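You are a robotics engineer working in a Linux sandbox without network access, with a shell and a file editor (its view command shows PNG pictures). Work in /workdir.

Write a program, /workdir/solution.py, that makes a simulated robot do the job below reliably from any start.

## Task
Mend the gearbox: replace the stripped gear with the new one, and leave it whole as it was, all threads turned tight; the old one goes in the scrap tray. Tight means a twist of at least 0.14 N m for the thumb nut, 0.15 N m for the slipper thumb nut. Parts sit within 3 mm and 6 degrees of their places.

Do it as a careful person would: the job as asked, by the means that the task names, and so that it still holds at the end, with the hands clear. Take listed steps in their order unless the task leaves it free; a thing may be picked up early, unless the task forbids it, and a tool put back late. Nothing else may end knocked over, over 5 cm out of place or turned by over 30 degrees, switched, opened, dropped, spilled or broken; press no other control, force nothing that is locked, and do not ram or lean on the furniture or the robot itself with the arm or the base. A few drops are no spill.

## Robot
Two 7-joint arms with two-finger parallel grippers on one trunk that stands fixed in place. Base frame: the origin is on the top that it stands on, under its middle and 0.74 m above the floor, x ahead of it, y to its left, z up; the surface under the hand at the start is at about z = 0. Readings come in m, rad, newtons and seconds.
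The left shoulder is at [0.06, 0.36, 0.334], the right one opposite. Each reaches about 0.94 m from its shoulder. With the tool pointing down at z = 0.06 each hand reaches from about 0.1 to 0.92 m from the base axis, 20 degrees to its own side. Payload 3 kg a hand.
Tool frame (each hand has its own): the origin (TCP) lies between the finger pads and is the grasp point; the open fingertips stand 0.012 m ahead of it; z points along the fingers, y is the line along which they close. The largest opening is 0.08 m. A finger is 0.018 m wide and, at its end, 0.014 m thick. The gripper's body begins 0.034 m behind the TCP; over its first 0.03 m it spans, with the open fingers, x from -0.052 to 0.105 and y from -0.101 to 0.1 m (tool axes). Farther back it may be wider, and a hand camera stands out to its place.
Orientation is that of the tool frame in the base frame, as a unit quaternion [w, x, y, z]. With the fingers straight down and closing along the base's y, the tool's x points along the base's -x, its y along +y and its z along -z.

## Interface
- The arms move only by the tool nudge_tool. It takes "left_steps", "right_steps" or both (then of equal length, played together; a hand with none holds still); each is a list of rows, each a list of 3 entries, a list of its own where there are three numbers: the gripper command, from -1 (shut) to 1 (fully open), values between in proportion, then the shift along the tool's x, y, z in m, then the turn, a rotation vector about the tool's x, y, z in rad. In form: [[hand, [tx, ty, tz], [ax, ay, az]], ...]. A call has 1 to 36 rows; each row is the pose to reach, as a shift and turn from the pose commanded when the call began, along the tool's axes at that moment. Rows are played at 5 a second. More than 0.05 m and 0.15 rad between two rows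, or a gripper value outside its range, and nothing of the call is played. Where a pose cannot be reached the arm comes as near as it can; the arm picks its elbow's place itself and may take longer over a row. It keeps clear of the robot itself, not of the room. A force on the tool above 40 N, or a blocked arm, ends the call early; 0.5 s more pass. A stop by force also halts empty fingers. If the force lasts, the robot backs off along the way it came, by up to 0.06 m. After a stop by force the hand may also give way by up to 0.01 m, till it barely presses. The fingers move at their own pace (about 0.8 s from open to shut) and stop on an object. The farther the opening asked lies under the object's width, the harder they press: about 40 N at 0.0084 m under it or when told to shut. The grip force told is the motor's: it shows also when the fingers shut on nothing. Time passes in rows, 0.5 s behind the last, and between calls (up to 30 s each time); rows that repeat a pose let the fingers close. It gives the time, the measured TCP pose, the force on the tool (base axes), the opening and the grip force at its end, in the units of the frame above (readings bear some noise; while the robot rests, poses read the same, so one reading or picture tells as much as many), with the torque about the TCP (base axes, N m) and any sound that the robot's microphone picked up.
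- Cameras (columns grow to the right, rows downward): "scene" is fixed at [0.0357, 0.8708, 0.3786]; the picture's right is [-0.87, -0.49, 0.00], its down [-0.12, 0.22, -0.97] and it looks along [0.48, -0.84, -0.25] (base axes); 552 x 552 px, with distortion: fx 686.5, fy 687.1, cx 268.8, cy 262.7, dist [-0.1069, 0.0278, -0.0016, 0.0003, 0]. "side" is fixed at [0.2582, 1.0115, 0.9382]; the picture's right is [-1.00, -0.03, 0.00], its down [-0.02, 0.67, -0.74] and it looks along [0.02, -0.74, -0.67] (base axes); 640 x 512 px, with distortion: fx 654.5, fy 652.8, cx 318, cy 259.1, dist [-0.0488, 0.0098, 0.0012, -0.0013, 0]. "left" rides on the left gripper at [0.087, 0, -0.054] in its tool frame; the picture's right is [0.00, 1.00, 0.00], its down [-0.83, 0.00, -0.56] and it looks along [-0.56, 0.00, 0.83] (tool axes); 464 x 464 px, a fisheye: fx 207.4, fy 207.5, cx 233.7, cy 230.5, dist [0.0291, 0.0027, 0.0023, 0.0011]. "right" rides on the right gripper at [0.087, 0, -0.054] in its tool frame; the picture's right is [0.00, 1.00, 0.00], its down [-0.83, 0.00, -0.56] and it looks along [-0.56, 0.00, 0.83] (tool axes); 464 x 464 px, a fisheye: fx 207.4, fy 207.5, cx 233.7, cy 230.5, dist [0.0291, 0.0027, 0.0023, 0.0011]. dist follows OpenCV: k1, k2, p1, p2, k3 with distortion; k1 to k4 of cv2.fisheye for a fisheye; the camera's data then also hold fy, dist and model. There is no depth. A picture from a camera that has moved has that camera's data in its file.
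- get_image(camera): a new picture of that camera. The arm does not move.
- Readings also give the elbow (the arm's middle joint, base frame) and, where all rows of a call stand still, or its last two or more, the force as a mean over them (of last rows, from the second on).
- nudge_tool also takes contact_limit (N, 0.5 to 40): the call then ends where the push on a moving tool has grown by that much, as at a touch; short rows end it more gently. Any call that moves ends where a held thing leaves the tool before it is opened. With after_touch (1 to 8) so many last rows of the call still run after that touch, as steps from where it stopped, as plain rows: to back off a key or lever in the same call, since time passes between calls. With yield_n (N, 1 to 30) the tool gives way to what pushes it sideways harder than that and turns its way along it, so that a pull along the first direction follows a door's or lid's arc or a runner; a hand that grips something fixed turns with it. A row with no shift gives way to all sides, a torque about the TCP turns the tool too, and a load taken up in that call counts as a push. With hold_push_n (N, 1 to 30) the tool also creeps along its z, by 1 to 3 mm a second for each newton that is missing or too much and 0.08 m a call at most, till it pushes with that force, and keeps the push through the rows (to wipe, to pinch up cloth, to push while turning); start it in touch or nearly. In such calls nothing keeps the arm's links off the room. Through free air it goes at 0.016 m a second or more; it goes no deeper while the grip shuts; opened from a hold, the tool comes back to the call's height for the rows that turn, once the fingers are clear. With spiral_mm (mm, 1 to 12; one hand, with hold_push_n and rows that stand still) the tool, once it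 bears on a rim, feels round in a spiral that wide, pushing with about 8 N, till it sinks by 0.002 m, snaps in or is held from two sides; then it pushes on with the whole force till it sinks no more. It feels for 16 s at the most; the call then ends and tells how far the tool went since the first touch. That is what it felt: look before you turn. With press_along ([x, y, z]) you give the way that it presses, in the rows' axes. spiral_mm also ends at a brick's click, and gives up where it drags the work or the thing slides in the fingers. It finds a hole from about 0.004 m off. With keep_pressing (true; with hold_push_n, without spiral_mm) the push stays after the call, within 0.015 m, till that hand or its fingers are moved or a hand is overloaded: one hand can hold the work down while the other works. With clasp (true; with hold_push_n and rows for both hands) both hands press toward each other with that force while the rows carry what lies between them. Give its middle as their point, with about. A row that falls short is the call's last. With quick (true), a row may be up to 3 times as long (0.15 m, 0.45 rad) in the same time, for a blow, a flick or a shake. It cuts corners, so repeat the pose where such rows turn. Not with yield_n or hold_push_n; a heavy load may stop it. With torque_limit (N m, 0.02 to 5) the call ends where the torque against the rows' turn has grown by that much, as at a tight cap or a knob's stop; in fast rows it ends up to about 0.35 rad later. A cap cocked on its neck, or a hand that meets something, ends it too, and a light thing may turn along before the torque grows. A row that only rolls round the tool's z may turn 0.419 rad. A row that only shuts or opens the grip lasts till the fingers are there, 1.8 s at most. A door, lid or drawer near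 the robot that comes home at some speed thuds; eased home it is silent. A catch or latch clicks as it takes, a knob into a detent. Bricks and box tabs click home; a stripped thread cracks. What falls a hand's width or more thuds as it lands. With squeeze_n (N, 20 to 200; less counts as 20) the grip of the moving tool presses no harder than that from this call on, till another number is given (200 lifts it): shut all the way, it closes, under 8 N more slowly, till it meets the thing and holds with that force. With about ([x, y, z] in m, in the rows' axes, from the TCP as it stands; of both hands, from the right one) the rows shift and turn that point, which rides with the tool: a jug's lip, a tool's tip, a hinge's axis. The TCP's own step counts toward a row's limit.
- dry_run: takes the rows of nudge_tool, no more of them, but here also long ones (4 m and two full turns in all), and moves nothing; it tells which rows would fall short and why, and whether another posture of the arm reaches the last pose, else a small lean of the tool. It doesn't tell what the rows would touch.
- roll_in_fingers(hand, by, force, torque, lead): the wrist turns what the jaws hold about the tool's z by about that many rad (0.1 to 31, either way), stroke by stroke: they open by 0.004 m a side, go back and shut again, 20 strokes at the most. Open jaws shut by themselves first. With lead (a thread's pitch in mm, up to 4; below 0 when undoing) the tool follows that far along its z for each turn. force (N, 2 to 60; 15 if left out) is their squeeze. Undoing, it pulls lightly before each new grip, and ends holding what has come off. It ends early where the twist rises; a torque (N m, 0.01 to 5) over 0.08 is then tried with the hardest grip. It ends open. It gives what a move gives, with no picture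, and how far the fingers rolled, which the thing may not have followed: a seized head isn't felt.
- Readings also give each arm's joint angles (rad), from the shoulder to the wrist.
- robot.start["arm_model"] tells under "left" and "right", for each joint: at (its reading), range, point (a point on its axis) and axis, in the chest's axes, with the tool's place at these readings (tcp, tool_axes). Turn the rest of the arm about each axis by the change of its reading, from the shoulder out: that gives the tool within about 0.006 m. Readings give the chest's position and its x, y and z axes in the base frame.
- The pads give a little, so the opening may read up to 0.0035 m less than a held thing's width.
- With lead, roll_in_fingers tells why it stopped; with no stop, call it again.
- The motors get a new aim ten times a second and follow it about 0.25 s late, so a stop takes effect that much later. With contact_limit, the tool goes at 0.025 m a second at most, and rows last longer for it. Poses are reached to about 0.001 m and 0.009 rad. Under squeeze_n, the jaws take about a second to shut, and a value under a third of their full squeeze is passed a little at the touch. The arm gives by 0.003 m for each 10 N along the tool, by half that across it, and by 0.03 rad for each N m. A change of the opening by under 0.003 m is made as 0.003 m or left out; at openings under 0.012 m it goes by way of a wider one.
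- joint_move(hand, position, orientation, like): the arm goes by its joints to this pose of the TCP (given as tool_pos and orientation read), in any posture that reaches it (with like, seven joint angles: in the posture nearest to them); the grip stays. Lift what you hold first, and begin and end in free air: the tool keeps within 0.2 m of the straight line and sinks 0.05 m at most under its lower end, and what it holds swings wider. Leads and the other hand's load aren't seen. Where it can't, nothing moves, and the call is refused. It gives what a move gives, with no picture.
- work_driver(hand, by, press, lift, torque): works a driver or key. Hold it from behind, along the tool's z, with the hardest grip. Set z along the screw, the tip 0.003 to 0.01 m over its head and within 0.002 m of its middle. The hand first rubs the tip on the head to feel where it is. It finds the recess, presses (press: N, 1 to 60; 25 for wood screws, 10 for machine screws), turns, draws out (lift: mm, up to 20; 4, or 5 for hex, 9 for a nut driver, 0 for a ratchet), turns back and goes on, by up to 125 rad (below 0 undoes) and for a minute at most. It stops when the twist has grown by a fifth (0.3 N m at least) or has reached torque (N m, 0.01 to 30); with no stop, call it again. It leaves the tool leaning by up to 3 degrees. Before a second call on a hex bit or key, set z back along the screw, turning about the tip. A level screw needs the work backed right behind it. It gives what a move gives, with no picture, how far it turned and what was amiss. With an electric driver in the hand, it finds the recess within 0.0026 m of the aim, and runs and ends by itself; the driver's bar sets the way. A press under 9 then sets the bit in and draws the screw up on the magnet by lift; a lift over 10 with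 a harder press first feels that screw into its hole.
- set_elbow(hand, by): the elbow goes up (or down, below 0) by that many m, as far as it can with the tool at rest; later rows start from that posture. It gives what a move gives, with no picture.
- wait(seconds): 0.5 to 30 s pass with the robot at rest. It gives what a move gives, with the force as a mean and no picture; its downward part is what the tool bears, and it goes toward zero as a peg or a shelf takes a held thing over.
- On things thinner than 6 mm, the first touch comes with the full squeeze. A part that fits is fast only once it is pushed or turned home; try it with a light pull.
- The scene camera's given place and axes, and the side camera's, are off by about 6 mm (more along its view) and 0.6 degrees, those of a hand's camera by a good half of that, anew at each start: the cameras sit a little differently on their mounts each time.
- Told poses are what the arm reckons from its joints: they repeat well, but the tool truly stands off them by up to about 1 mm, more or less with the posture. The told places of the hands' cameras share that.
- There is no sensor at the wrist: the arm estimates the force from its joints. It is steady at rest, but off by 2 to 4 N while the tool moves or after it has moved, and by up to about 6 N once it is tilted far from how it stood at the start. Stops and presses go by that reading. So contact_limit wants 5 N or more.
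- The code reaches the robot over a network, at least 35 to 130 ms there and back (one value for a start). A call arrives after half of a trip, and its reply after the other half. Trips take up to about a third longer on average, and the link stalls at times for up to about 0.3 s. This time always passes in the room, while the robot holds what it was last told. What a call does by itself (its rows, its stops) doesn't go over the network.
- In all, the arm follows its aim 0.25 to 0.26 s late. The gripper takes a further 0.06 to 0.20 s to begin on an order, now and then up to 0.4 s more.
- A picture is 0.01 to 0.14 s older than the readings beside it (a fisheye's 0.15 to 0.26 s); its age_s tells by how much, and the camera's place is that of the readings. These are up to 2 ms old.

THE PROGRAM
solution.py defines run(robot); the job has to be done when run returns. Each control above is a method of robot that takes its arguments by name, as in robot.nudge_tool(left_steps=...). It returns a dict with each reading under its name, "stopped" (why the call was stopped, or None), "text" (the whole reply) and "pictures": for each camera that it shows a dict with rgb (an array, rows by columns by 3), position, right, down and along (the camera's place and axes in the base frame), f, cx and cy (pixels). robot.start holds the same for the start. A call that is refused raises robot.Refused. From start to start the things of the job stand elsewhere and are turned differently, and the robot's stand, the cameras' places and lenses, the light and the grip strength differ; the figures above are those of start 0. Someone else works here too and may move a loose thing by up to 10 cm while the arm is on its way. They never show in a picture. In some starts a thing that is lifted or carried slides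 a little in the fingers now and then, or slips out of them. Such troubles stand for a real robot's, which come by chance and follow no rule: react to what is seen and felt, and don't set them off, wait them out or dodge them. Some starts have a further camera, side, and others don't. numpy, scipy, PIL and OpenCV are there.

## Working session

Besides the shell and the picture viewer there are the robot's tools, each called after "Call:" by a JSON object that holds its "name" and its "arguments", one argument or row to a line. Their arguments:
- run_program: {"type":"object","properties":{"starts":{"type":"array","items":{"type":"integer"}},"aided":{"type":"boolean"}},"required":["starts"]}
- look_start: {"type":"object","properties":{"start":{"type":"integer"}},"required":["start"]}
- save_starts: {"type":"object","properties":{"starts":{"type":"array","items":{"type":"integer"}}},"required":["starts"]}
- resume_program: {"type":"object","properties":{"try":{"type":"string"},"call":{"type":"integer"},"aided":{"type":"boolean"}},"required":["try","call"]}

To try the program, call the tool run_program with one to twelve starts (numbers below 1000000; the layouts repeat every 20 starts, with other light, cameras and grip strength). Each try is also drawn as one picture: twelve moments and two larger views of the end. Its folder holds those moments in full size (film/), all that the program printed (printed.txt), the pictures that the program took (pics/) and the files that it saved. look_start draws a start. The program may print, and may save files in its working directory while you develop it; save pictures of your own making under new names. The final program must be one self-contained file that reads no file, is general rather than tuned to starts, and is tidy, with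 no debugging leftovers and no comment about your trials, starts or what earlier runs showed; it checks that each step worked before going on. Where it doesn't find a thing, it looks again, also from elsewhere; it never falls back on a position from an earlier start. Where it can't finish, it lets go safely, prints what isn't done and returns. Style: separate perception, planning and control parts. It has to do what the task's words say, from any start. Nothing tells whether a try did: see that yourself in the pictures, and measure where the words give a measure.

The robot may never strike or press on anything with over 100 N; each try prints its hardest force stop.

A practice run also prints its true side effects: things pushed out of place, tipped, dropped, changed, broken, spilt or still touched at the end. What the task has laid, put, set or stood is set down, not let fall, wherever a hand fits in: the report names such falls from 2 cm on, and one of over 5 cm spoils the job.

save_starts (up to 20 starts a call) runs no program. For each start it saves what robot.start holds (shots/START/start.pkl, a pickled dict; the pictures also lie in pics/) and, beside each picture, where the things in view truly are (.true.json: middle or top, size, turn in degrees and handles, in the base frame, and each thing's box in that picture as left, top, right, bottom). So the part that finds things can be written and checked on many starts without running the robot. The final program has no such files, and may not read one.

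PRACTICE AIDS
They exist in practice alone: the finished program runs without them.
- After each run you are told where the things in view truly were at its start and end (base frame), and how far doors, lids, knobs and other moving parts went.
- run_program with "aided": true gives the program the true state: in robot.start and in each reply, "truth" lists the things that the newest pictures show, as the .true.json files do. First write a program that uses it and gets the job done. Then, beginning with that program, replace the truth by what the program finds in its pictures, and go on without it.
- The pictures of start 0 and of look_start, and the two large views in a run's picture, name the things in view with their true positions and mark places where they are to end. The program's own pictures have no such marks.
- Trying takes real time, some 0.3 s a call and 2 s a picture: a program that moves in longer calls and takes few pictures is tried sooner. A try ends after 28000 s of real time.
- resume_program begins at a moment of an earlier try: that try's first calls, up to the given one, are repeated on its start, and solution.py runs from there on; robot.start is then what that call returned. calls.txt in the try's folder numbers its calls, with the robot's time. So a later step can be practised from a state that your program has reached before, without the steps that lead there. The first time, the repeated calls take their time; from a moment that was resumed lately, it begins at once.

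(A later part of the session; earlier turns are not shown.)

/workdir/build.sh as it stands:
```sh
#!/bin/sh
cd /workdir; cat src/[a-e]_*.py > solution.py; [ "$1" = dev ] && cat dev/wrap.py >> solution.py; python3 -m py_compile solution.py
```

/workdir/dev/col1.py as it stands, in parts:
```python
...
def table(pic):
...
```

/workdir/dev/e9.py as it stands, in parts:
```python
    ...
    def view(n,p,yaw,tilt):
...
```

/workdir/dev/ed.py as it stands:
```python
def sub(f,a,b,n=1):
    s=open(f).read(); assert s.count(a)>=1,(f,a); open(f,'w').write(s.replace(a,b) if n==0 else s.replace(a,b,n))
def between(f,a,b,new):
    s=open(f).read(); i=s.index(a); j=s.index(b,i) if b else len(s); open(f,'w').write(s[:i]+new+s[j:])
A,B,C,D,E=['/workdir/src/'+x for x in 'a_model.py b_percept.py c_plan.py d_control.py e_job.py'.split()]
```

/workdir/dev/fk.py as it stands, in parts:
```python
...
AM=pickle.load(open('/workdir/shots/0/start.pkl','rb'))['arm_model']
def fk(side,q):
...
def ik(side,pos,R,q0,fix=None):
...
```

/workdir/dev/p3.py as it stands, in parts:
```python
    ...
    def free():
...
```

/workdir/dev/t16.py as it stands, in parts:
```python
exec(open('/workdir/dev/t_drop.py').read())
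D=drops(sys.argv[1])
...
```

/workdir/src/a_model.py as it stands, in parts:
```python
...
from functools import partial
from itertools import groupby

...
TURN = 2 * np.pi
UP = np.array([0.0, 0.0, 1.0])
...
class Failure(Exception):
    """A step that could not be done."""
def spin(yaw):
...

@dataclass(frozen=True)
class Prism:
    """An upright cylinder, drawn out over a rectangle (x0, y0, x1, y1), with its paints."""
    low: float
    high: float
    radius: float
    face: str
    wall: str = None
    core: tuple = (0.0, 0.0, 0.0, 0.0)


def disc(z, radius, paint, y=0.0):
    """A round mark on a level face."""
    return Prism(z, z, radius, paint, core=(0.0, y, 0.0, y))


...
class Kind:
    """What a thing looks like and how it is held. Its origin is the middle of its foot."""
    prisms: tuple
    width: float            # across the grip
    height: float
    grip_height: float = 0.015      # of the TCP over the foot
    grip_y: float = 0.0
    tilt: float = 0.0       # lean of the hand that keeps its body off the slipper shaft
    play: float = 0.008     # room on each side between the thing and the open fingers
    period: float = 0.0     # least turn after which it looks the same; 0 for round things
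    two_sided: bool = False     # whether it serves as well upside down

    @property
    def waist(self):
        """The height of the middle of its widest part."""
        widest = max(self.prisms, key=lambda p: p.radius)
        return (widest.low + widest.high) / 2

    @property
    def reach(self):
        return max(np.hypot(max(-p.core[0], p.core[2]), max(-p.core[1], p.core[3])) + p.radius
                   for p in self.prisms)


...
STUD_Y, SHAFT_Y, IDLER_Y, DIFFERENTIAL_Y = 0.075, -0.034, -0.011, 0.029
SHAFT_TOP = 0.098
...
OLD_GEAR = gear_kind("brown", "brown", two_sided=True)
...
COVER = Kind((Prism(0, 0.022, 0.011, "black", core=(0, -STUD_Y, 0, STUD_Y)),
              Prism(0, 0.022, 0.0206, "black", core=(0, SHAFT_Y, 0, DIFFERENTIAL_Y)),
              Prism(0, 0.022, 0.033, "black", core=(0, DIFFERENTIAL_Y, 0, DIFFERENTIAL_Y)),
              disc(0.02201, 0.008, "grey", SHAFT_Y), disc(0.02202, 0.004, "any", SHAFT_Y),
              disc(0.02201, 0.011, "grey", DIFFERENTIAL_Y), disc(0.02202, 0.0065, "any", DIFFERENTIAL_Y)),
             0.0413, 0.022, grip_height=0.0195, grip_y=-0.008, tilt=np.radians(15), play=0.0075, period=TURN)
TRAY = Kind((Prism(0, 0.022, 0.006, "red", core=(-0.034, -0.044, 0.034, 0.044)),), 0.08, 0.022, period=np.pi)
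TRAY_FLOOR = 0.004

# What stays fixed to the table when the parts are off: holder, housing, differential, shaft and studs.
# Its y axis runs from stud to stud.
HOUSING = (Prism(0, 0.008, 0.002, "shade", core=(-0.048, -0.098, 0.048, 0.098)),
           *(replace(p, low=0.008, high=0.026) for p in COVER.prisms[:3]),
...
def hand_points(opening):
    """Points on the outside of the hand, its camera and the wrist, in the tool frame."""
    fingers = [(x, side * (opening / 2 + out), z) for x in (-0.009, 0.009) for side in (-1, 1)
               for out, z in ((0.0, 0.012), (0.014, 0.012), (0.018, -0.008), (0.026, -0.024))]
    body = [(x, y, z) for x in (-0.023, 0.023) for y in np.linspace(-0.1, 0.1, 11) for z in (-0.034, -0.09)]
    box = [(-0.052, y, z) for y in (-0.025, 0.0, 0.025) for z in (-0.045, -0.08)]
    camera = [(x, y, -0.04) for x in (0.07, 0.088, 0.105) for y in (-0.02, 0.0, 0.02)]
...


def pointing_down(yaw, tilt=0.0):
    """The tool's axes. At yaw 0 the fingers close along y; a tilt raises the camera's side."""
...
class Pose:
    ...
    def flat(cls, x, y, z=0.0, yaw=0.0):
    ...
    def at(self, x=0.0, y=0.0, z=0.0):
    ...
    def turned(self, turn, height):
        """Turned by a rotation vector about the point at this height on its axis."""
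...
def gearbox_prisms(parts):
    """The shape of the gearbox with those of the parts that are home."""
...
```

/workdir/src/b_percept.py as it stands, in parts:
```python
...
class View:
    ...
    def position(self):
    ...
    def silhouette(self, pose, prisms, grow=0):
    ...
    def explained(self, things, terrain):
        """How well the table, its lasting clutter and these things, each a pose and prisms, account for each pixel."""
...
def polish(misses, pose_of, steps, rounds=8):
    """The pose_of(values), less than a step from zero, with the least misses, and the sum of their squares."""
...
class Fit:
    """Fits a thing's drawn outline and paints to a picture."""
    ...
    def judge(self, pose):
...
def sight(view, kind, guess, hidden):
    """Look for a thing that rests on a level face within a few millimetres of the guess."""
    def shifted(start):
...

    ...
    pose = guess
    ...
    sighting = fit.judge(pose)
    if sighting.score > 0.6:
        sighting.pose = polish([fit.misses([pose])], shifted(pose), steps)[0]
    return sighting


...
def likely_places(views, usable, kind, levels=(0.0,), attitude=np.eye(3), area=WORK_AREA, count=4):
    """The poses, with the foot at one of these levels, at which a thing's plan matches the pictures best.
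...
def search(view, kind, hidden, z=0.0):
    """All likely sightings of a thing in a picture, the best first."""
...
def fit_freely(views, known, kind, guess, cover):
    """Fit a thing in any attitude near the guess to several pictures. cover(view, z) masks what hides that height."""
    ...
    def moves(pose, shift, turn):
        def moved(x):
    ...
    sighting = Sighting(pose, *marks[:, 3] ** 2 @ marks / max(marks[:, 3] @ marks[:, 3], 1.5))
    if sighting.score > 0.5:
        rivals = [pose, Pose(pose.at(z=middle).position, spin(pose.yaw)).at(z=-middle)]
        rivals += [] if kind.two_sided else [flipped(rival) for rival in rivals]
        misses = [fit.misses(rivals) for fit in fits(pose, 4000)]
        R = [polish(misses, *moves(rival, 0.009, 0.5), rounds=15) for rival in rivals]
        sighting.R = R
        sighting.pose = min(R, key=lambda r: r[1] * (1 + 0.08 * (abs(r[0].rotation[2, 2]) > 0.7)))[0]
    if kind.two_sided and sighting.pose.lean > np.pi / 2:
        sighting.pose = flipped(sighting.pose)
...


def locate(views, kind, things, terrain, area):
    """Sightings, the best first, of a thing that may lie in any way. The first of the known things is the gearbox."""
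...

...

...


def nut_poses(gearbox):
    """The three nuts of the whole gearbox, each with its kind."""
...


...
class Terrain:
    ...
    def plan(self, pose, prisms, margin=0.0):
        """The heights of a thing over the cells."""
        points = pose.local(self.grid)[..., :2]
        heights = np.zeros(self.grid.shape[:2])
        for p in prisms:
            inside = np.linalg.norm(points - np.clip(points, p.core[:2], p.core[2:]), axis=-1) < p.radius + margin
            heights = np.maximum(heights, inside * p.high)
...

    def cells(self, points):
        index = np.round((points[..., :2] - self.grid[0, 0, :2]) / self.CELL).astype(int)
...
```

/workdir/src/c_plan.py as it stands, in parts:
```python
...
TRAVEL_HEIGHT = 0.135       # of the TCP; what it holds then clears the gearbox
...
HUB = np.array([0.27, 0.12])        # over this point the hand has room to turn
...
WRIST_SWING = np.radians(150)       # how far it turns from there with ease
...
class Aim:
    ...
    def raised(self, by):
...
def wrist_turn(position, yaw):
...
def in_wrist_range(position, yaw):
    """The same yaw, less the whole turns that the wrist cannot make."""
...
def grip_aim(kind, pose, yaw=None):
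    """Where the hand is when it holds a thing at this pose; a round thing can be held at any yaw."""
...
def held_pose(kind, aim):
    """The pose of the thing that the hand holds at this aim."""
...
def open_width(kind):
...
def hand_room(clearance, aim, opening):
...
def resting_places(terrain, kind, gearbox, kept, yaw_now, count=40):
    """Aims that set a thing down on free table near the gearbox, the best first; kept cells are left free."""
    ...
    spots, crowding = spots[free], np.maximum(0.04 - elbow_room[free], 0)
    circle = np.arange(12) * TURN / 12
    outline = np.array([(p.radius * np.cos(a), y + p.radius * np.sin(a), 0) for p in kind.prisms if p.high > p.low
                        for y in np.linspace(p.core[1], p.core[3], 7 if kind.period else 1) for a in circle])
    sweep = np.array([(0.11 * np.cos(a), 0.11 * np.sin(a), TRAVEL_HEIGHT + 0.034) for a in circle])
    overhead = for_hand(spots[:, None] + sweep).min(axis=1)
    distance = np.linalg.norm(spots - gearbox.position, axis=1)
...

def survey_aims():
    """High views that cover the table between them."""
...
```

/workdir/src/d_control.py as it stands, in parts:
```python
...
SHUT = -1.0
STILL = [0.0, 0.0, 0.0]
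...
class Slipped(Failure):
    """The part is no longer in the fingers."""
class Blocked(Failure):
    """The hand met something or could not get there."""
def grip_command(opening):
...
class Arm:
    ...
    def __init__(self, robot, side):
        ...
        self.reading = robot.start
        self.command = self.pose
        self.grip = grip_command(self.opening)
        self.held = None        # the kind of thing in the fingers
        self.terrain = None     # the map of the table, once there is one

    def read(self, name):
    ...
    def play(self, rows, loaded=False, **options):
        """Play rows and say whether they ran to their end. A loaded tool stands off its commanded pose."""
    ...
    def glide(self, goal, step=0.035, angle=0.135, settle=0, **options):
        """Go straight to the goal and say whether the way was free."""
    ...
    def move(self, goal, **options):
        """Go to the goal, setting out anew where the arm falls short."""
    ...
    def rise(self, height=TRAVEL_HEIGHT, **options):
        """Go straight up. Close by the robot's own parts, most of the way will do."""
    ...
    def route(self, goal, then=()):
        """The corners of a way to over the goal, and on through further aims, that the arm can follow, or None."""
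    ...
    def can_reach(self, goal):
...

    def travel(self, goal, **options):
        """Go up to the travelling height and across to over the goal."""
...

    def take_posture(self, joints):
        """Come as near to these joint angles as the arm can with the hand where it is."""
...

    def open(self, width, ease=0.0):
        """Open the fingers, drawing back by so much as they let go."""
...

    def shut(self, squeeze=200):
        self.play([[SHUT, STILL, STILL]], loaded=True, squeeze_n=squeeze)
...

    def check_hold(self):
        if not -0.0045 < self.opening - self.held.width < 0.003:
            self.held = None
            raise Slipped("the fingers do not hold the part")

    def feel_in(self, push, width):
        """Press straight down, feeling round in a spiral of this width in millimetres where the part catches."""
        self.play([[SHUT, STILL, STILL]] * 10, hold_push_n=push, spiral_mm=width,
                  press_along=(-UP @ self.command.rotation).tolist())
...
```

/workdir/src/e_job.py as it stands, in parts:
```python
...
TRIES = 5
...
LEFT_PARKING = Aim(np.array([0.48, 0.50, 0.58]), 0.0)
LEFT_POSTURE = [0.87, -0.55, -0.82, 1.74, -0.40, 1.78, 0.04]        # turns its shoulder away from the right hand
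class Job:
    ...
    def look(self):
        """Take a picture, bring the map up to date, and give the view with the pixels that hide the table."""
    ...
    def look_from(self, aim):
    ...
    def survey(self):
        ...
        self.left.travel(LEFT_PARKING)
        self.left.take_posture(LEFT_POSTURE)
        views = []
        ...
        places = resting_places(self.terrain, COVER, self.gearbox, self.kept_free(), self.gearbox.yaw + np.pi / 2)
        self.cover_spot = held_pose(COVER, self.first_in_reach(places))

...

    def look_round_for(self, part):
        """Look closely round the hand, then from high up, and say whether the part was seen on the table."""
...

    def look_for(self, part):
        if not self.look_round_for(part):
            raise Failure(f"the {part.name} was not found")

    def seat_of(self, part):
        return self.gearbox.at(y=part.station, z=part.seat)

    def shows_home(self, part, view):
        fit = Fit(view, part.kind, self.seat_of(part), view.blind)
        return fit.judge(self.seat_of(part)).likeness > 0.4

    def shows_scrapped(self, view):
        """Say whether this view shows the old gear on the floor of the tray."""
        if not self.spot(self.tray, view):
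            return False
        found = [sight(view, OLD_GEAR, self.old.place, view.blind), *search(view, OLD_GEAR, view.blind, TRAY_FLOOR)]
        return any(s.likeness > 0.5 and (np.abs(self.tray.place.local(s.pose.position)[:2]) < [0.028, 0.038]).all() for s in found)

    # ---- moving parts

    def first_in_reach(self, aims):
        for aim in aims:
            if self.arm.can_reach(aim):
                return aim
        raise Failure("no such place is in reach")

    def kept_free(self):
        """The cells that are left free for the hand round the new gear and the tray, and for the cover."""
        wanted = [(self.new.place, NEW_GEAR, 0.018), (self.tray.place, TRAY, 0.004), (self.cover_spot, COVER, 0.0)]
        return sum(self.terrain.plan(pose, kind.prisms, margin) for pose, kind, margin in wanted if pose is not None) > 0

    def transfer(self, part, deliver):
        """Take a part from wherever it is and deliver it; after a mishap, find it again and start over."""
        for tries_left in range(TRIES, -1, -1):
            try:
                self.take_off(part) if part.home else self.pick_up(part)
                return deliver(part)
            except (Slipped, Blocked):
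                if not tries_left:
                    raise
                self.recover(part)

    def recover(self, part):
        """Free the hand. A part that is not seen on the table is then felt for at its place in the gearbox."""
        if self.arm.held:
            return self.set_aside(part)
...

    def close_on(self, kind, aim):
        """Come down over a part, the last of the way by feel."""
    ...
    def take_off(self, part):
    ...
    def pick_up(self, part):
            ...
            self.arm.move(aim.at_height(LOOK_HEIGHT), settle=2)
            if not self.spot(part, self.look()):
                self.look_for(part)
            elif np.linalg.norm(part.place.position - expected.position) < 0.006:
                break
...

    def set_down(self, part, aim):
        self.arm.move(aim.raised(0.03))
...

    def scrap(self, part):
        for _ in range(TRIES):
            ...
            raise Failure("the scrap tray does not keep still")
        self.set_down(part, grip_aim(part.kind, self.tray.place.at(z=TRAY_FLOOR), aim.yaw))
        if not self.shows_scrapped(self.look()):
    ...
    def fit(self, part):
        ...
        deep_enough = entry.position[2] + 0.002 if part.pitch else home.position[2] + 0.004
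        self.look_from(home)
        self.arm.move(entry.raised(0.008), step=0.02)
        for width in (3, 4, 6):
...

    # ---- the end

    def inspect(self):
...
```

View /workdir/t1.png

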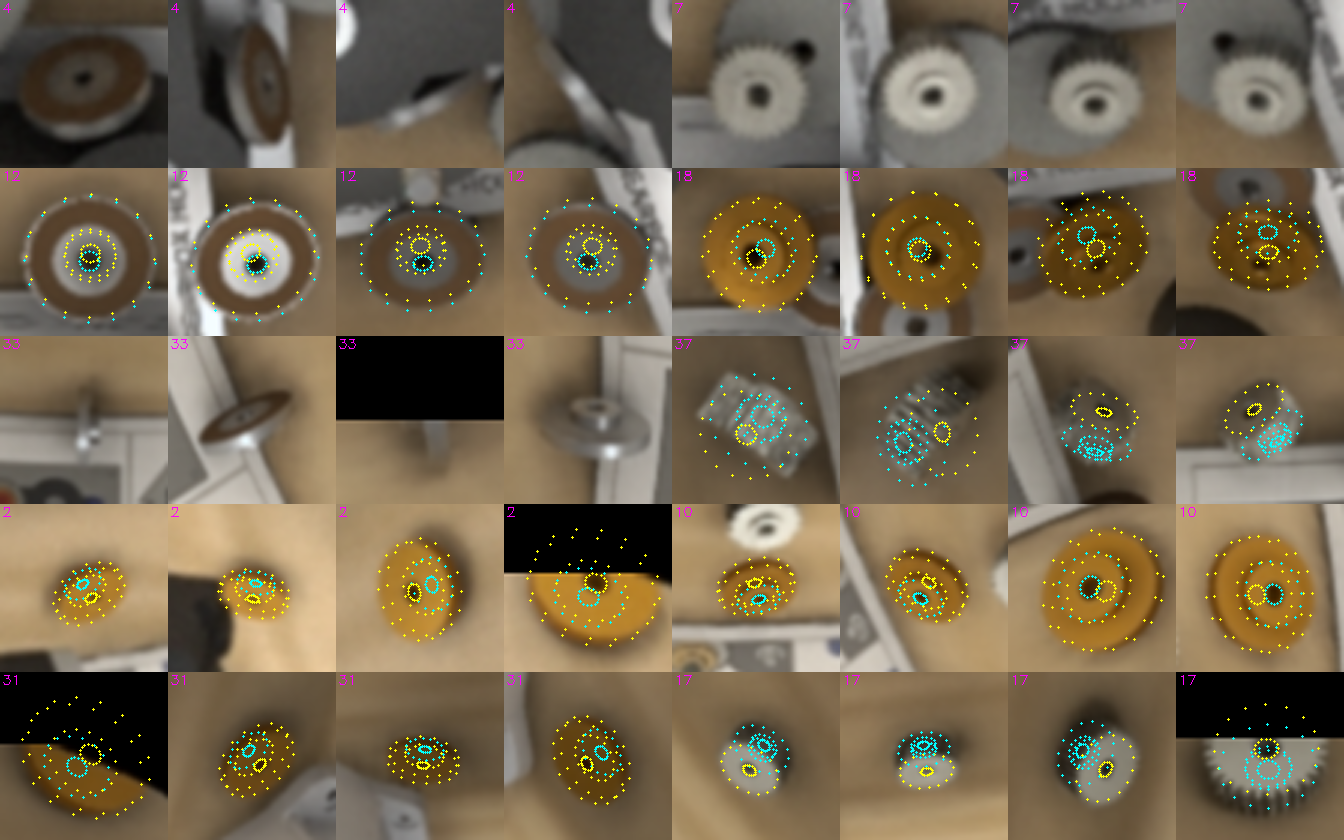

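```bash
cd /workdir && cat > /tmp/e7.py <<'EOF'
import sys; sys.path.insert(0,'/workdir/dev')
from ed import *
# ---- model
sub(A,'from itertools import groupby','from itertools import groupby, product')
sub(A,'''TRAY_FLOOR = 0.004
''','''TRAY_FLOOR = 0.004
TRAY_SHELL = (replace(TRAY.prisms[0], high=TRAY_FLOOR),
              *(Prism(0, TRAY.height, 0.003, "red", core=core) for x, y in ((0.038, 0.048), (-0.038, -0.048))
                for core in ((x, -0.048, x, 0.048), (-0.038, y, 0.038, y))))
''')
sub(A,'''    body = [(x, y, z) for x in (-0.023, 0.023)''','''    body = [(x, y, z) for x in (-0.023, 0.0, 0.023)''')
sub(A,'''def disc(z, radius''','''    def level_distance(self, points):
        return np.linalg.norm(points[..., :2] - np.clip(points[..., :2], self.core[:2], self.core[2:]), axis=-1) - self.radius


def disc(z, radius''')
sub(A,'''    core: tuple = (0.0, 0.0, 0.0, 0.0)


    def level''','''    core: tuple = (0.0, 0.0, 0.0, 0.0)

    def level''')
sub(A,'''    @property
    def reach(self):''','''    @property
    def rims(self):
        """Points on its edges."""
        return np.array([(p.radius * np.cos(a), y + p.radius * np.sin(a), z) for p in self.prisms if p.high > p.low
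                         for y in np.unique(np.linspace(p.core[1], p.core[3], 7)) for z in (p.low, p.high)
                         for a in np.arange(12) * TURN / 12])

    @property
    def reach(self):''')
# ---- perception
between(B,'        points = pose.local(self.grid)[..., :2]','    def cells(','''        points = pose.local(self.grid)
        return np.max([(p.level_distance(points) < margin) * p.high for p in prisms], axis=0)

''')
sub(B,'''        R = [polish(misses, *moves(rival, 0.009, 0.5), rounds=15) for rival in rivals]
        sighting.R = R
        sighting.pose = min(R, key=lambda r: r[1] * (1 + 0.08 * (abs(r[0].rotation[2, 2]) > 0.7)))[0]
''','''        polished = [polish(misses, *moves(rival, 0.009, 0.5), rounds=15) for rival in rivals]
        # A face with its hole has more colours to choose, so it has to do a little better than a wall.
        sighting.pose = min(polished, key=lambda p: p[1] * (1.08 if abs(p[0].rotation[2, 2]) > 0.7 else 1.0))[0]
''')
between(B,'def locate(','def nut_poses','''def locate(views, kind, things, terrain, area, guesses=()):
    """The pose of a thing that may lie in any way, or None. The first of the known things is the gearbox."""
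    known = [view.explained(things, terrain) for view in views]
    gearbox, shape = things[0]

    def cover(view, z):
        above = [replace(p, low=max(p.low, min(z, p.high - 1e-4))) for p in shape if p.high > min(z, 0.09)]
        return view.silhouette(gearbox, above)

    usable = [(1 - explained, ~view.blind) for view, explained in zip(views, known)]
    levels = (0.0, 0.009, 0.02, 0.034, 0.048, 0.062, 0.08)
    for attitude in (np.eye(3), np.diag([-1.0, 1.0, -1.0]))[:1 if kind.two_sided else 2]:
        guesses = [*guesses, *likely_places(views, usable, kind, levels, attitude, area, count=2)]
    for guess in guesses:
        seen = fit_freely(views, known, kind, guess, cover)
        if seen.score > 0.62 and seen.apart > 0.85 and seen.seen > 0.7 and seen.news > 0.3:
            return seen.pose
    return None


''')
sub(B,'''    if sighting.score > 0.5:
        rivals''','''    if sighting.score > 0.6:
        rivals''')
# ---- planning
sub(C,'''    circle = np.arange(12) * TURN / 12
    outline = np.array([(p.radius * np.cos(a), y + p.radius * np.sin(a), 0) for p in kind.prisms if p.high > p.low
                        for y in np.linspace(p.core[1], p.core[3], 7 if kind.period else 1) for a in circle])
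    sweep = np.array([(0.11 * np.cos(a), 0.11 * np.sin(a), TRAVEL_HEIGHT + 0.034) for a in circle])
''','''    outline = np.unique(kind.rims * [1, 1, 0], axis=0)
    sweep = np.array([(0.11 * np.cos(a), 0.11 * np.sin(a), TRAVEL_HEIGHT + 0.034) for a in np.arange(12) * TURN / 12])
''')
sub(C,'''def survey_aims():''','''def free_space(points, things):
    """The distance from points to the table and to the nearest of these things, taken as solid below their tops."""
    return np.min([points[:, 2], *(np.maximum(p.level_distance(local), local[:, 2] - p.high)
                                   for pose, prisms in things for local in [pose.local(points)] for p in prisms)], axis=0)


def levelled(kind, pose, aim):
    """A thing gripped at this aim, as a kind that is put down as near to level as the hand can turn it, and its lean then."""
    in_hand = Pose(aim.pose.local(pose.position), aim.pose.rotation.T @ pose.rotation)

    def lean(tilt):
        angle = Pose(in_hand.position, pointing_down(0.0, tilt) @ in_hand.rotation).lean
        return min(angle, np.pi - angle + (0.0 if kind.two_sided else 0.6))

    tilt = min(np.linspace(*TILT_RANGE, 14), key=lean)
    points = np.vstack([in_hand.position + kind.rims @ in_hand.rotation.T, hand_points(kind.width) + 0.002 * UP])
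    return replace(kind, tilt=tilt, grip_height=-(points @ pointing_down(0.0, tilt)[2]).min()), lean(tilt)


def rescue_grips(kind, pose, things, failed):
    """The ways to take a thing that lies anyhow, the best first: each an aim and the kind as it is then held."""
    waist = pose.at(y=kind.grip_y, z=kind.waist).position
    things = [*things, (things[0][0], [Prism(0, SHAFT_TOP, 0.011, "any", core=(0, SHAFT_Y, 0, SHAFT_Y))])]
    ways = []
    for yaw in [in_wrist_range(waist, pose.yaw + np.pi / 2)] if kind.period else np.radians(np.arange(-30, 256, 10)):
        skew = abs(pose.rotation[:, 2] @ spin(yaw)[:, 1])
        gripped = replace(kind, width=kind.width * np.sqrt(1 - skew ** 2) + kind.height * skew, play=0.006)
        choices = []
        for tilt, depth in product(np.linspace(*TILT_RANGE, 7), (0.002, 0.005, 0.007, 0.009)):
            aim = Aim(waist - depth * pointing_down(yaw, tilt)[:, 2], yaw, tilt)
            room = hand_room(partial(free_space, things=things), aim, open_width(gripped))
            held, lean = levelled(gripped, pose, aim)
            cost = (lean + 0.15 * abs(tilt) + 40 * depth + 2 * min(skew, 1.2 - skew) - 250 * min(room, 0.0025) - 10 * min(room, 0.01)
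                    + sum(np.linalg.norm(aim.position - a.position) < 0.01 and abs(yaw - a.yaw) < 0.4 for a in failed)
                    + 3 * max(abs(wrist_turn(waist, yaw)) - WRIST_SWING, 0))
            choices.append((cost, aim, held))
        ways += sorted(choices, key=lambda way: way[0])[:3]
    return [way[1:] for way in sorted(ways, key=lambda way: way[0])]


def circle_aims(spot, yaw_now):
    """Close views of a spot from four sides."""
    aims = [Aim(np.array([*spot[:2], TRAVEL_HEIGHT]), yaw) for yaw in np.radians([0, 85, 170, 250])]
    return aims if yaw_now < 2.2 else aims[::-1]


def search_spots(here):
    """This spot, and then spots all over the table, the nearest first."""
    spots = [np.array([x, y]) for x in (0.28, 0.48) for y in (-0.08, 0.14, 0.36)]
    return [here[:2], *sorted(spots, key=lambda spot: np.linalg.norm(spot - here[:2]))]


def survey_aims():''')
sub(C,'''

@dataclass
class Aim:''','''TILT_RANGE = np.radians([-20, 45])  # over which the hand stays off the table while its fingers reach it


@dataclass
class Aim:''')
# ---- control
sub(D,'''            self.command = self.pose
        raise Blocked(f"the {self.side} hand did not get''','''            self.command = self.pose
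            if np.linalg.norm(self.read("contact_force")) > 12:
                break
        raise Blocked(f"the {self.side} hand did not get''')
between(D,'    def take_posture(','    def open(','''    def swing_to(self, pose, joints=None):
        """Go through free air by the joints, and end as near to these angles as the pose allows."""
        x, y, z, w = Rotation.from_matrix(pose.rotation).as_quat()
        self.reading = self.robot.joint_move(hand=self.side, position=pose.position.tolist(), orientation=[w, x, y, z],
                                             **({} if joints is None else {"like": list(joints)}))
        self.command = self.pose
        if self.held:
            self.check_hold()

    def advance(self, by, **options):
        """Go along the fingers and say whether the way was free."""
        return self.play([[self.grip, [0.0, 0.0, z], STILL] for z in np.linspace(0, by, int(abs(by) / 0.01) + 2)[1:]], **options)

''')
between(D,'    def check_hold(self):','    def feel_in','''    def check_hold(self):
        """In the air, a part that has only shifted in the fingers still counts as held, so that it is put down gently."""
        if not -0.0045 < self.opening - self.held.width < 0.003:
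            aloft = self.height > SHAFT_TOP + 0.02 and self.opening > 0.008
            self.held = replace(self.held, width=self.opening) if aloft else None
            raise Slipped("the fingers do not hold the part")

''')
# ---- job
sub(E,'self.left.take_posture(LEFT_POSTURE)','self.left.swing_to(LEFT_PARKING.pose, LEFT_POSTURE)')
between(E,'    def look_round_for(','    def seat_of(','''    def look_for(self, part):
        """Look for a thing that stands on the table, from high up and then from close by."""
        self.arm.rise(0.3)
        aims = [*survey_aims(), *(aim for spot in search_spots(HUB) for aim in circle_aims(spot, 0.0)[1:3])]
        if not any(self.spot(part, self.look_from(aim)) for aim in aims if self.arm.route(aim)):
            raise Failure(f"the {part.name} was not found")

    def things(self, but):
        """The gearbox as it stands and what rests on the table but this part, each as a pose and prisms."""
        others = [part for part in (*self.stack, self.old, self.new) if part is not but]
        return [(self.gearbox, gearbox_prisms(others)), (self.tray.place, TRAY_SHELL),
                *((part.place, part.kind.prisms) for part in others if part.place is not None)]

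    def look_round(self, part, spot):
        """The pose of a part that lies in any way near this spot, or None."""
        clearance = self.terrain.clearance()
        aims = [aim for aim in circle_aims(spot, self.arm.aim.yaw) if hand_room(clearance, aim, 0.08) > 0.004]
        self.arm.grip = grip_command(0.08)
        views = [self.look_from(aim) for aim in aims if self.arm.route(aim)]
        seat = self.seat_of(part)
        return None if len(views) < 2 else locate(
            views, part.kind, self.things(part), self.terrain, [(c - 0.17, c + 0.17) for c in spot[:2]],
            [seat] if np.linalg.norm(seat.position[:2] - spot[:2]) < 0.03 else [])

    def find(self, part, spots):
        """The pose of a part that has got away, seen from right round it if the hand can get there, or None."""
        for spot in spots:
            pose = self.look_round(part, spot)
            if pose is not None:
                far = np.linalg.norm(pose.position[:2] - spot[:2]) > 0.05
                return far and self.look_round(part, pose.position) or pose
        return None

''')
between(E,'    def shows_home(','    # ---- moving parts','''    def shows_home(self, part, view):
        """Say whether this view shows the part in its place; a nut that sits too high shows off to the side."""
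        seat = self.seat_of(part)
        if part.pitch:
            seen = sight(view, part.kind, seat, view.blind)
            return seen.likeness > 0.4 and np.linalg.norm(seen.pose.position - seat.position) < 0.003
        return Fit(view, part.kind, seat, view.blind).judge(seat).likeness > 0.4

    def in_tray(self, pose):
        return pose is not None and (np.abs(self.tray.place.local(pose.at(z=0.008).position)) < [0.03, 0.04, 0.021]).all()

    def shows_scrapped(self, view):
        """Say whether this view shows the old gear in the tray."""
        if not self.spot(self.tray, view):
            return False
        found = [sight(view, OLD_GEAR, self.old.place, view.blind), *search(view, OLD_GEAR, view.blind, TRAY_FLOOR)]
        return any(s.likeness > 0.5 and self.in_tray(s.pose) for s in found)

''')
between(E,'    def first_in_reach(','    def kept_free(','')
sub(E,'self.first_in_reach(','self.arm.first_in_reach(',0)
sub(D,'''    def travel(self''','''    def first_in_reach(self, aims):
        for aim in aims:
            if self.can_reach(aim):
                return aim
        raise Failure(f"no such place is in reach of the {self.side} hand")

    def travel(self''')
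between(E,'    def transfer(','    def close_on(','''    def transfer(self, part, deliver):
        """Take a part from wherever it is and deliver it; after a mishap, find it again and start over."""
        for mishaps in range(TRIES + 1):
            try:
                self.take_off(part) if part.home else self.pick_up(part)
                return deliver(part)
            except (Slipped, Blocked):
                if mishaps == TRIES:
                    raise
            self.recover(part, everywhere=mishaps > 0)
            if part is self.old and self.in_tray(part.place):
                return None

''')
sub(E,'''            if not self.spot(part, self.look()):
                self.look_for(part)
            elif np.linalg.norm(part.place.position - expected.position) < 0.006:''','''            if not self.spot(part, self.look()):
                raise Slipped(f"the {part.name} is not where it was")
            if np.linalg.norm(part.place.position - expected.position) < 0.006:''')
between(E,'    def set_down(','    def scrap(','''    def set_down(self, part, arm, aim):
        kind = arm.held
        arm.move(aim.raised(0.03))
        arm.glide(aim, step=0.005, contact_limit=8)
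        if arm.height > aim.position[2] + 0.012:
            raise Blocked(f"something is under the {part.name}")
        arm.open(open_width(kind), ease=0.001)
        self.moved(part, held_pose(kind, aim))
        arm.rise()

    def set_aside(self, part):
        kind = self.arm.held
        if part.kind is COVER:
            self.cover_spot = None
        for _ in range(TRIES):
            aim = self.arm.first_in_reach(resting_places(self.terrain, kind, self.gearbox, self.kept_free(), self.arm.aim.yaw))
            self.look_from(aim)
            taken = self.terrain.loose & (self.terrain.plan(held_pose(kind, aim), kind.prisms, 0.004) > 0)
            if not taken.any() and hand_room(self.terrain.clearance(), aim, open_width(kind)) > 0:
                return self.set_down(part, self.arm, aim)
        raise Failure(f"there is no room for the {part.name}")

''')
sub(E,'self.set_down(part, grip_aim(','self.set_down(part, self.arm, grip_aim(')
sub(E,'''        self.look_from(home)
''','''        self.arm.travel(home)
''')
sub(E,'''    # ---- the end
''','''    # ---- mishaps

    def recover(self, part, everywhere):
        """Free the hand, find the part, and see to it that it is on its post or stands upright on the table.

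        A part that is not seen is next felt for at its place in the gearbox.
        """
        failed, spot = [], self.arm.pose.position
        for _ in range(2 * TRIES):
            try:
                if self.arm.held:
                    self.set_aside(part)
                self.arm.let_go()
                spot = spot if part.place is None else part.place.position
                self.moved(part, None)
                pose = self.find(part, search_spots(spot)[:None if everywhere else 1])
                part.home = pose is None or self.on_post(part, pose)
                if part.home:
                    return None
                if part is self.old and self.in_tray(pose):
                    return self.moved(part, pose)
                if self.stands_free(part, pose):
                    return self.moved(part, Pose.flat(*pose.at(z=part.kind.waist).position[:2], 0.0, pose.yaw))
                spot, everywhere = pose.position, True
                self.rescue(part, pose, failed)
            except (Slipped, Blocked):
                spot = min((self.arm, self.left), key=lambda arm: arm.height).pose.position
        raise Failure(f"the {part.name} could not be set upright")

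    def on_post(self, part, pose):
        off = self.seat_of(part).local(pose.position)
        return np.linalg.norm(off[:2]) < 0.004 and pose.lean < 0.15 and -0.004 < off[2] < (0.012 if part.pitch else 0.004)

    def stands_free(self, part, pose):
        """Say whether a part stands upright on the table, with room for the fingers round it."""
        rims = pose.position + part.kind.rims * [1, 1, 0] @ pose.rotation.T + 0.003 * UP
        return pose.lean < 0.17 and abs(pose.position[2]) < 0.0035 and free_space(rims + 0.004 * UP, self.things(part)).min() > 0.003

    def rescue(self, part, pose, failed):
        """Take a part that lies anyhow and put it on the free table, as near to upright as it can be turned."""
        ways = rescue_grips(part.kind, pose, self.things(part), failed)
        aim = self.arm.first_in_reach(aim for aim, _ in ways)
        kind = next(kind for other, kind in ways if other is aim)
        failed.append(aim)
        self.arm.grip = grip_command(open_width(kind))
        self.arm.travel(aim)
        self.arm.glide(aim, step=0.005, contact_limit=8)
        self.arm.shut()
        if self.arm.opening < 0.008:
            raise Slipped(f"the fingers missed the {part.name}")
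        self.arm.held = replace(kind, width=self.arm.opening)
        self.arm.move(self.arm.aim.raised(0.02), step=0.005, contact_limit=15)
        self.arm.rise()
        if pose.lean > np.radians(165) and abs(pose.position[2] - part.kind.height) < 0.0035:
            self.turn_over(part, Pose(aim.pose.local(pose.position), aim.pose.rotation.T @ pose.rotation))

    def turn_over(self, part, in_hand):
        raise Failure("flipped")

    # ---- the end
''')
sub(D,'''    def shut(self''','''    def let_go(self):
        """Open the fingers a little if they are shut, and draw the hand up."""
        if self.grip == SHUT:
            self.open(self.opening + 0.012, ease=0.001)
        self.rise()

    def shut(self''')
EOF
python3 /tmp/e7.py; ./build.sh; grep -n "joint_move\|take_posture" src/*.py; sed -n 1,40p dev/fk.py
```

```text
src/d_control.py:154:        self.reading = self.robot.joint_move(hand=self.side, position=pose.position.tolist(), orientation=[w, x, y, z],
import pickle,numpy as np
from scipy.spatial.transform import Rotation as Ro
from scipy.optimize import least_squares
np.set_printoptions(precision=3,suppress=True)
AM=pickle.load(open('/workdir/shots/0/start.pkl','rb'))['arm_model']
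def fk(side,q):
    m=AM[side]; R=np.eye(3); t=np.zeros(3); pts=[]
    for a,p,q0,qi in zip(m['axis'],m['point'],m['at'],q):
        pts.append(R@p+t+[0,0,0.334])
        r=Ro.from_rotvec(np.array(a)/np.linalg.norm(a)*(qi-q0)).as_matrix(); p=np.array(p)
        t=R@(p-r@p)+t; R=R@r
    return R@m['tcp']+t+[0,0,0.334],R@np.array(m['tool_axes']).T,pts
def ik(side,pos,R,q0,fix=None):
    def f(q):
        p,r,_=fk(side,q); e=np.r_[(p-pos)*10,Ro.from_matrix(R.T@r).as_rotvec(),0.003*(q-q0)]
        return np.r_[e,q[0]-fix] if fix is not None else e
    rg=np.array(AM[side]['range']); s=least_squares(f,q0,bounds=(rg[:,0],rg[:,1])); return s.x,s.cost
if __name__=='__main__':
    D=np.diag([-1.,1,-1])
    for pos in ([0.48,0.50,0.58],[0.36,0.58,0.55],[0.33,0.62,0.55]):
      for j1 in (0.5,0.87,1.1):
        q,c=ik('left',np.array(pos),D,np.array([j1,-0.2,-1.2,1.6,0,1.4,0]),j1); print(pos,q,round(c,5),'elbow',fk('left',q)[2][3])
```

```bash
cd /workdir && cat > /tmp/k.py <<'EOF'
import sys; sys.path.insert(0,'/workdir/dev')
from fk import *
print(np.array(AM['right']['range']).T); print(np.array(AM['left']['range']).T)
def ax(x,z): x,z=np.array(x,float),np.array(z,float); return np.c_[x,np.cross(z,x),z]
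def show(side,pos,R,q0):
    q,c=ik(side,np.array(pos),R,np.array(q0,float)); rg=np.array(AM[side]['range'])
    print(side,pos,R[:,0],q.round(2).tolist(),'cost %.4f'%c,'margin %.2f'%np.min([q-rg[:,0],rg[:,1]-q]),'elbow',fk(side,q)[2][3]); return q
D=np.diag([-1.,1,-1])
for yaw in (0,90):
    Rz=Ro.from_euler('z',yaw,degrees=True).as_matrix()
    qr=show('right',[0.42,-0.1,0.35],Rz@D,[0.658,0.056,0.091,1.855,0,1.23,0.75-np.radians(yaw)])
    for x in ([0,0,1],[-1,0,0],[1,0,0]): show('right',[0.45,0.0,0.35],ax(x,[0,1,0]),qr)
ql=show('left',[0.45,0.3,0.35],D,[-0.094,-0.365,0.019,2.52,0,0.983,-0.082])
for x in ([0,0,1],[-1,0,0],[1,0,0]): show('left',[0.45,0.0,0.35],ax(x,[0,-1,0]),ql)
for x in ([0,0,1],[-1,0,0],[1,0,0]): show('left',[0.45,0.0,0.35],ax(x,[0,-1,0]),[0.87,-0.55,-0.82,1.74,-0.40,1.78,0.04])
EOF
python3 /tmp/k.py
```

```text
[[-2.862 -1.728 -2.862  0.105 -2.862 -0.576 -3.648]
 [ 2.862  1.728  2.862  3.037  2.862  3.124  2.077]]
[[-2.862 -1.728 -2.862  0.105 -2.862 -0.576 -3.648]
 [ 2.862  1.728  2.862  3.037  2.862  3.124  2.077]]
right [0.42, -0.1, 0.35] [-1.  0.  0.] [0.62, -0.33, 0.01, 2.37, 0.0, 1.09, 0.62] cost 0.0000 margin 0.66 elbow [ 0.041 -0.373  0.66 ]
right [0.45, 0.0, 0.35] [0. 0. 1.] [0.56, -0.09, -0.13, 2.51, 1.9, 1.29, 0.66] cost 0.0000 margin 0.52 elbow [ 0.112 -0.34   0.656]
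right [0.45, 0.0, 0.35] [-1.  0.  0.] [0.55, -0.09, -0.12, 2.51, 1.9, 1.29, -0.91] cost 0.0000 margin 0.52 elbow [ 0.112 -0.34   0.656]
right [0.45, 0.0, 0.35] [1. 0. 0.] [2.0, -0.88, -1.4, 2.49, 1.57, 0.52, 2.08] cost 0.0003 margin 0.00 elbow [ 0.232 -0.539  0.546]
right [0.42, -0.1, 0.35] [-0. -1.  0.] [0.62, -0.33, 0.01, 2.37, 0.0, 1.09, -0.95] cost 0.0000 margin 0.66 elbow [ 0.041 -0.373  0.66 ]
right [0.45, 0.0, 0.35] [0. 0. 1.] [0.58, -0.09, -0.15, 2.51, 1.9, 1.29, 0.66] cost 0.0000 margin 0.52 elbow [ 0.112 -0.341  0.656]
right [0.45, 0.0, 0.35] [-1.  0.  0.] [0.56, -0.09, -0.13, 2.51, 1.9, 1.29, -0.91] cost 0.0000 margin 0.52 elbow [ 0.112 -0.34   0.656]
right [0.45, 0.0, 0.35] [1. 0. 0.] [2.1, -1.67, -1.68, 2.58, -0.85, 0.04, -2.43] cost 0.0000 margin 0.06 elbow [ 0.29  -0.589  0.295]
left [0.45, 0.3, 0.35] [-1.  0.  0.] [-0.0, -0.49, 0.14, 2.51, 0.07, 1.12, 0.09] cost 0.0000 margin 0.53 elbow [-0.017  0.348  0.651]
left [0.45, 0.0, 0.35] [0. 0. 1.] [0.18, -0.09, 0.24, 2.52, 1.91, 1.31, 0.67] cost 0.0000 margin 0.52 elbow [0.108 0.331 0.656]
left [0.45, 0.0, 0.35] [-1.  0.  0.] [0.16, -0.09, 0.26, 2.52, 1.91, 1.32, -0.9] cost 0.0000 margin 0.52 elbow [0.107 0.331 0.656]
left [0.45, 0.0, 0.35] [1. 0. 0.] [2.32, -1.22, -1.85, 2.22, -2.0, -0.49, -1.07] cost 0.0001 margin 0.09 elbow [0.325 0.53  0.421]
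left [0.45, 0.0, 0.35] [0. 0. 1.] [1.13, -0.11, -0.69, 2.51, 1.87, 1.24, 0.65] cost 0.0000 margin 0.53 elbow [0.12  0.356 0.655]
left [0.45, 0.0, 0.35] [-1.  0.  0.] [1.1, -0.11, -0.66, 2.51, 1.88, 1.24, -0.92] cost 0.0000 margin 0.53 elbow [0.119 0.355 0.655]
left [0.45, 0.0, 0.35] [1. 0. 0.] [2.1, -1.73, -1.69, 2.55, -1.03, 0.09, -2.3] cost 0.0001 margin 0.00 elbow [0.288 0.586 0.275]
```

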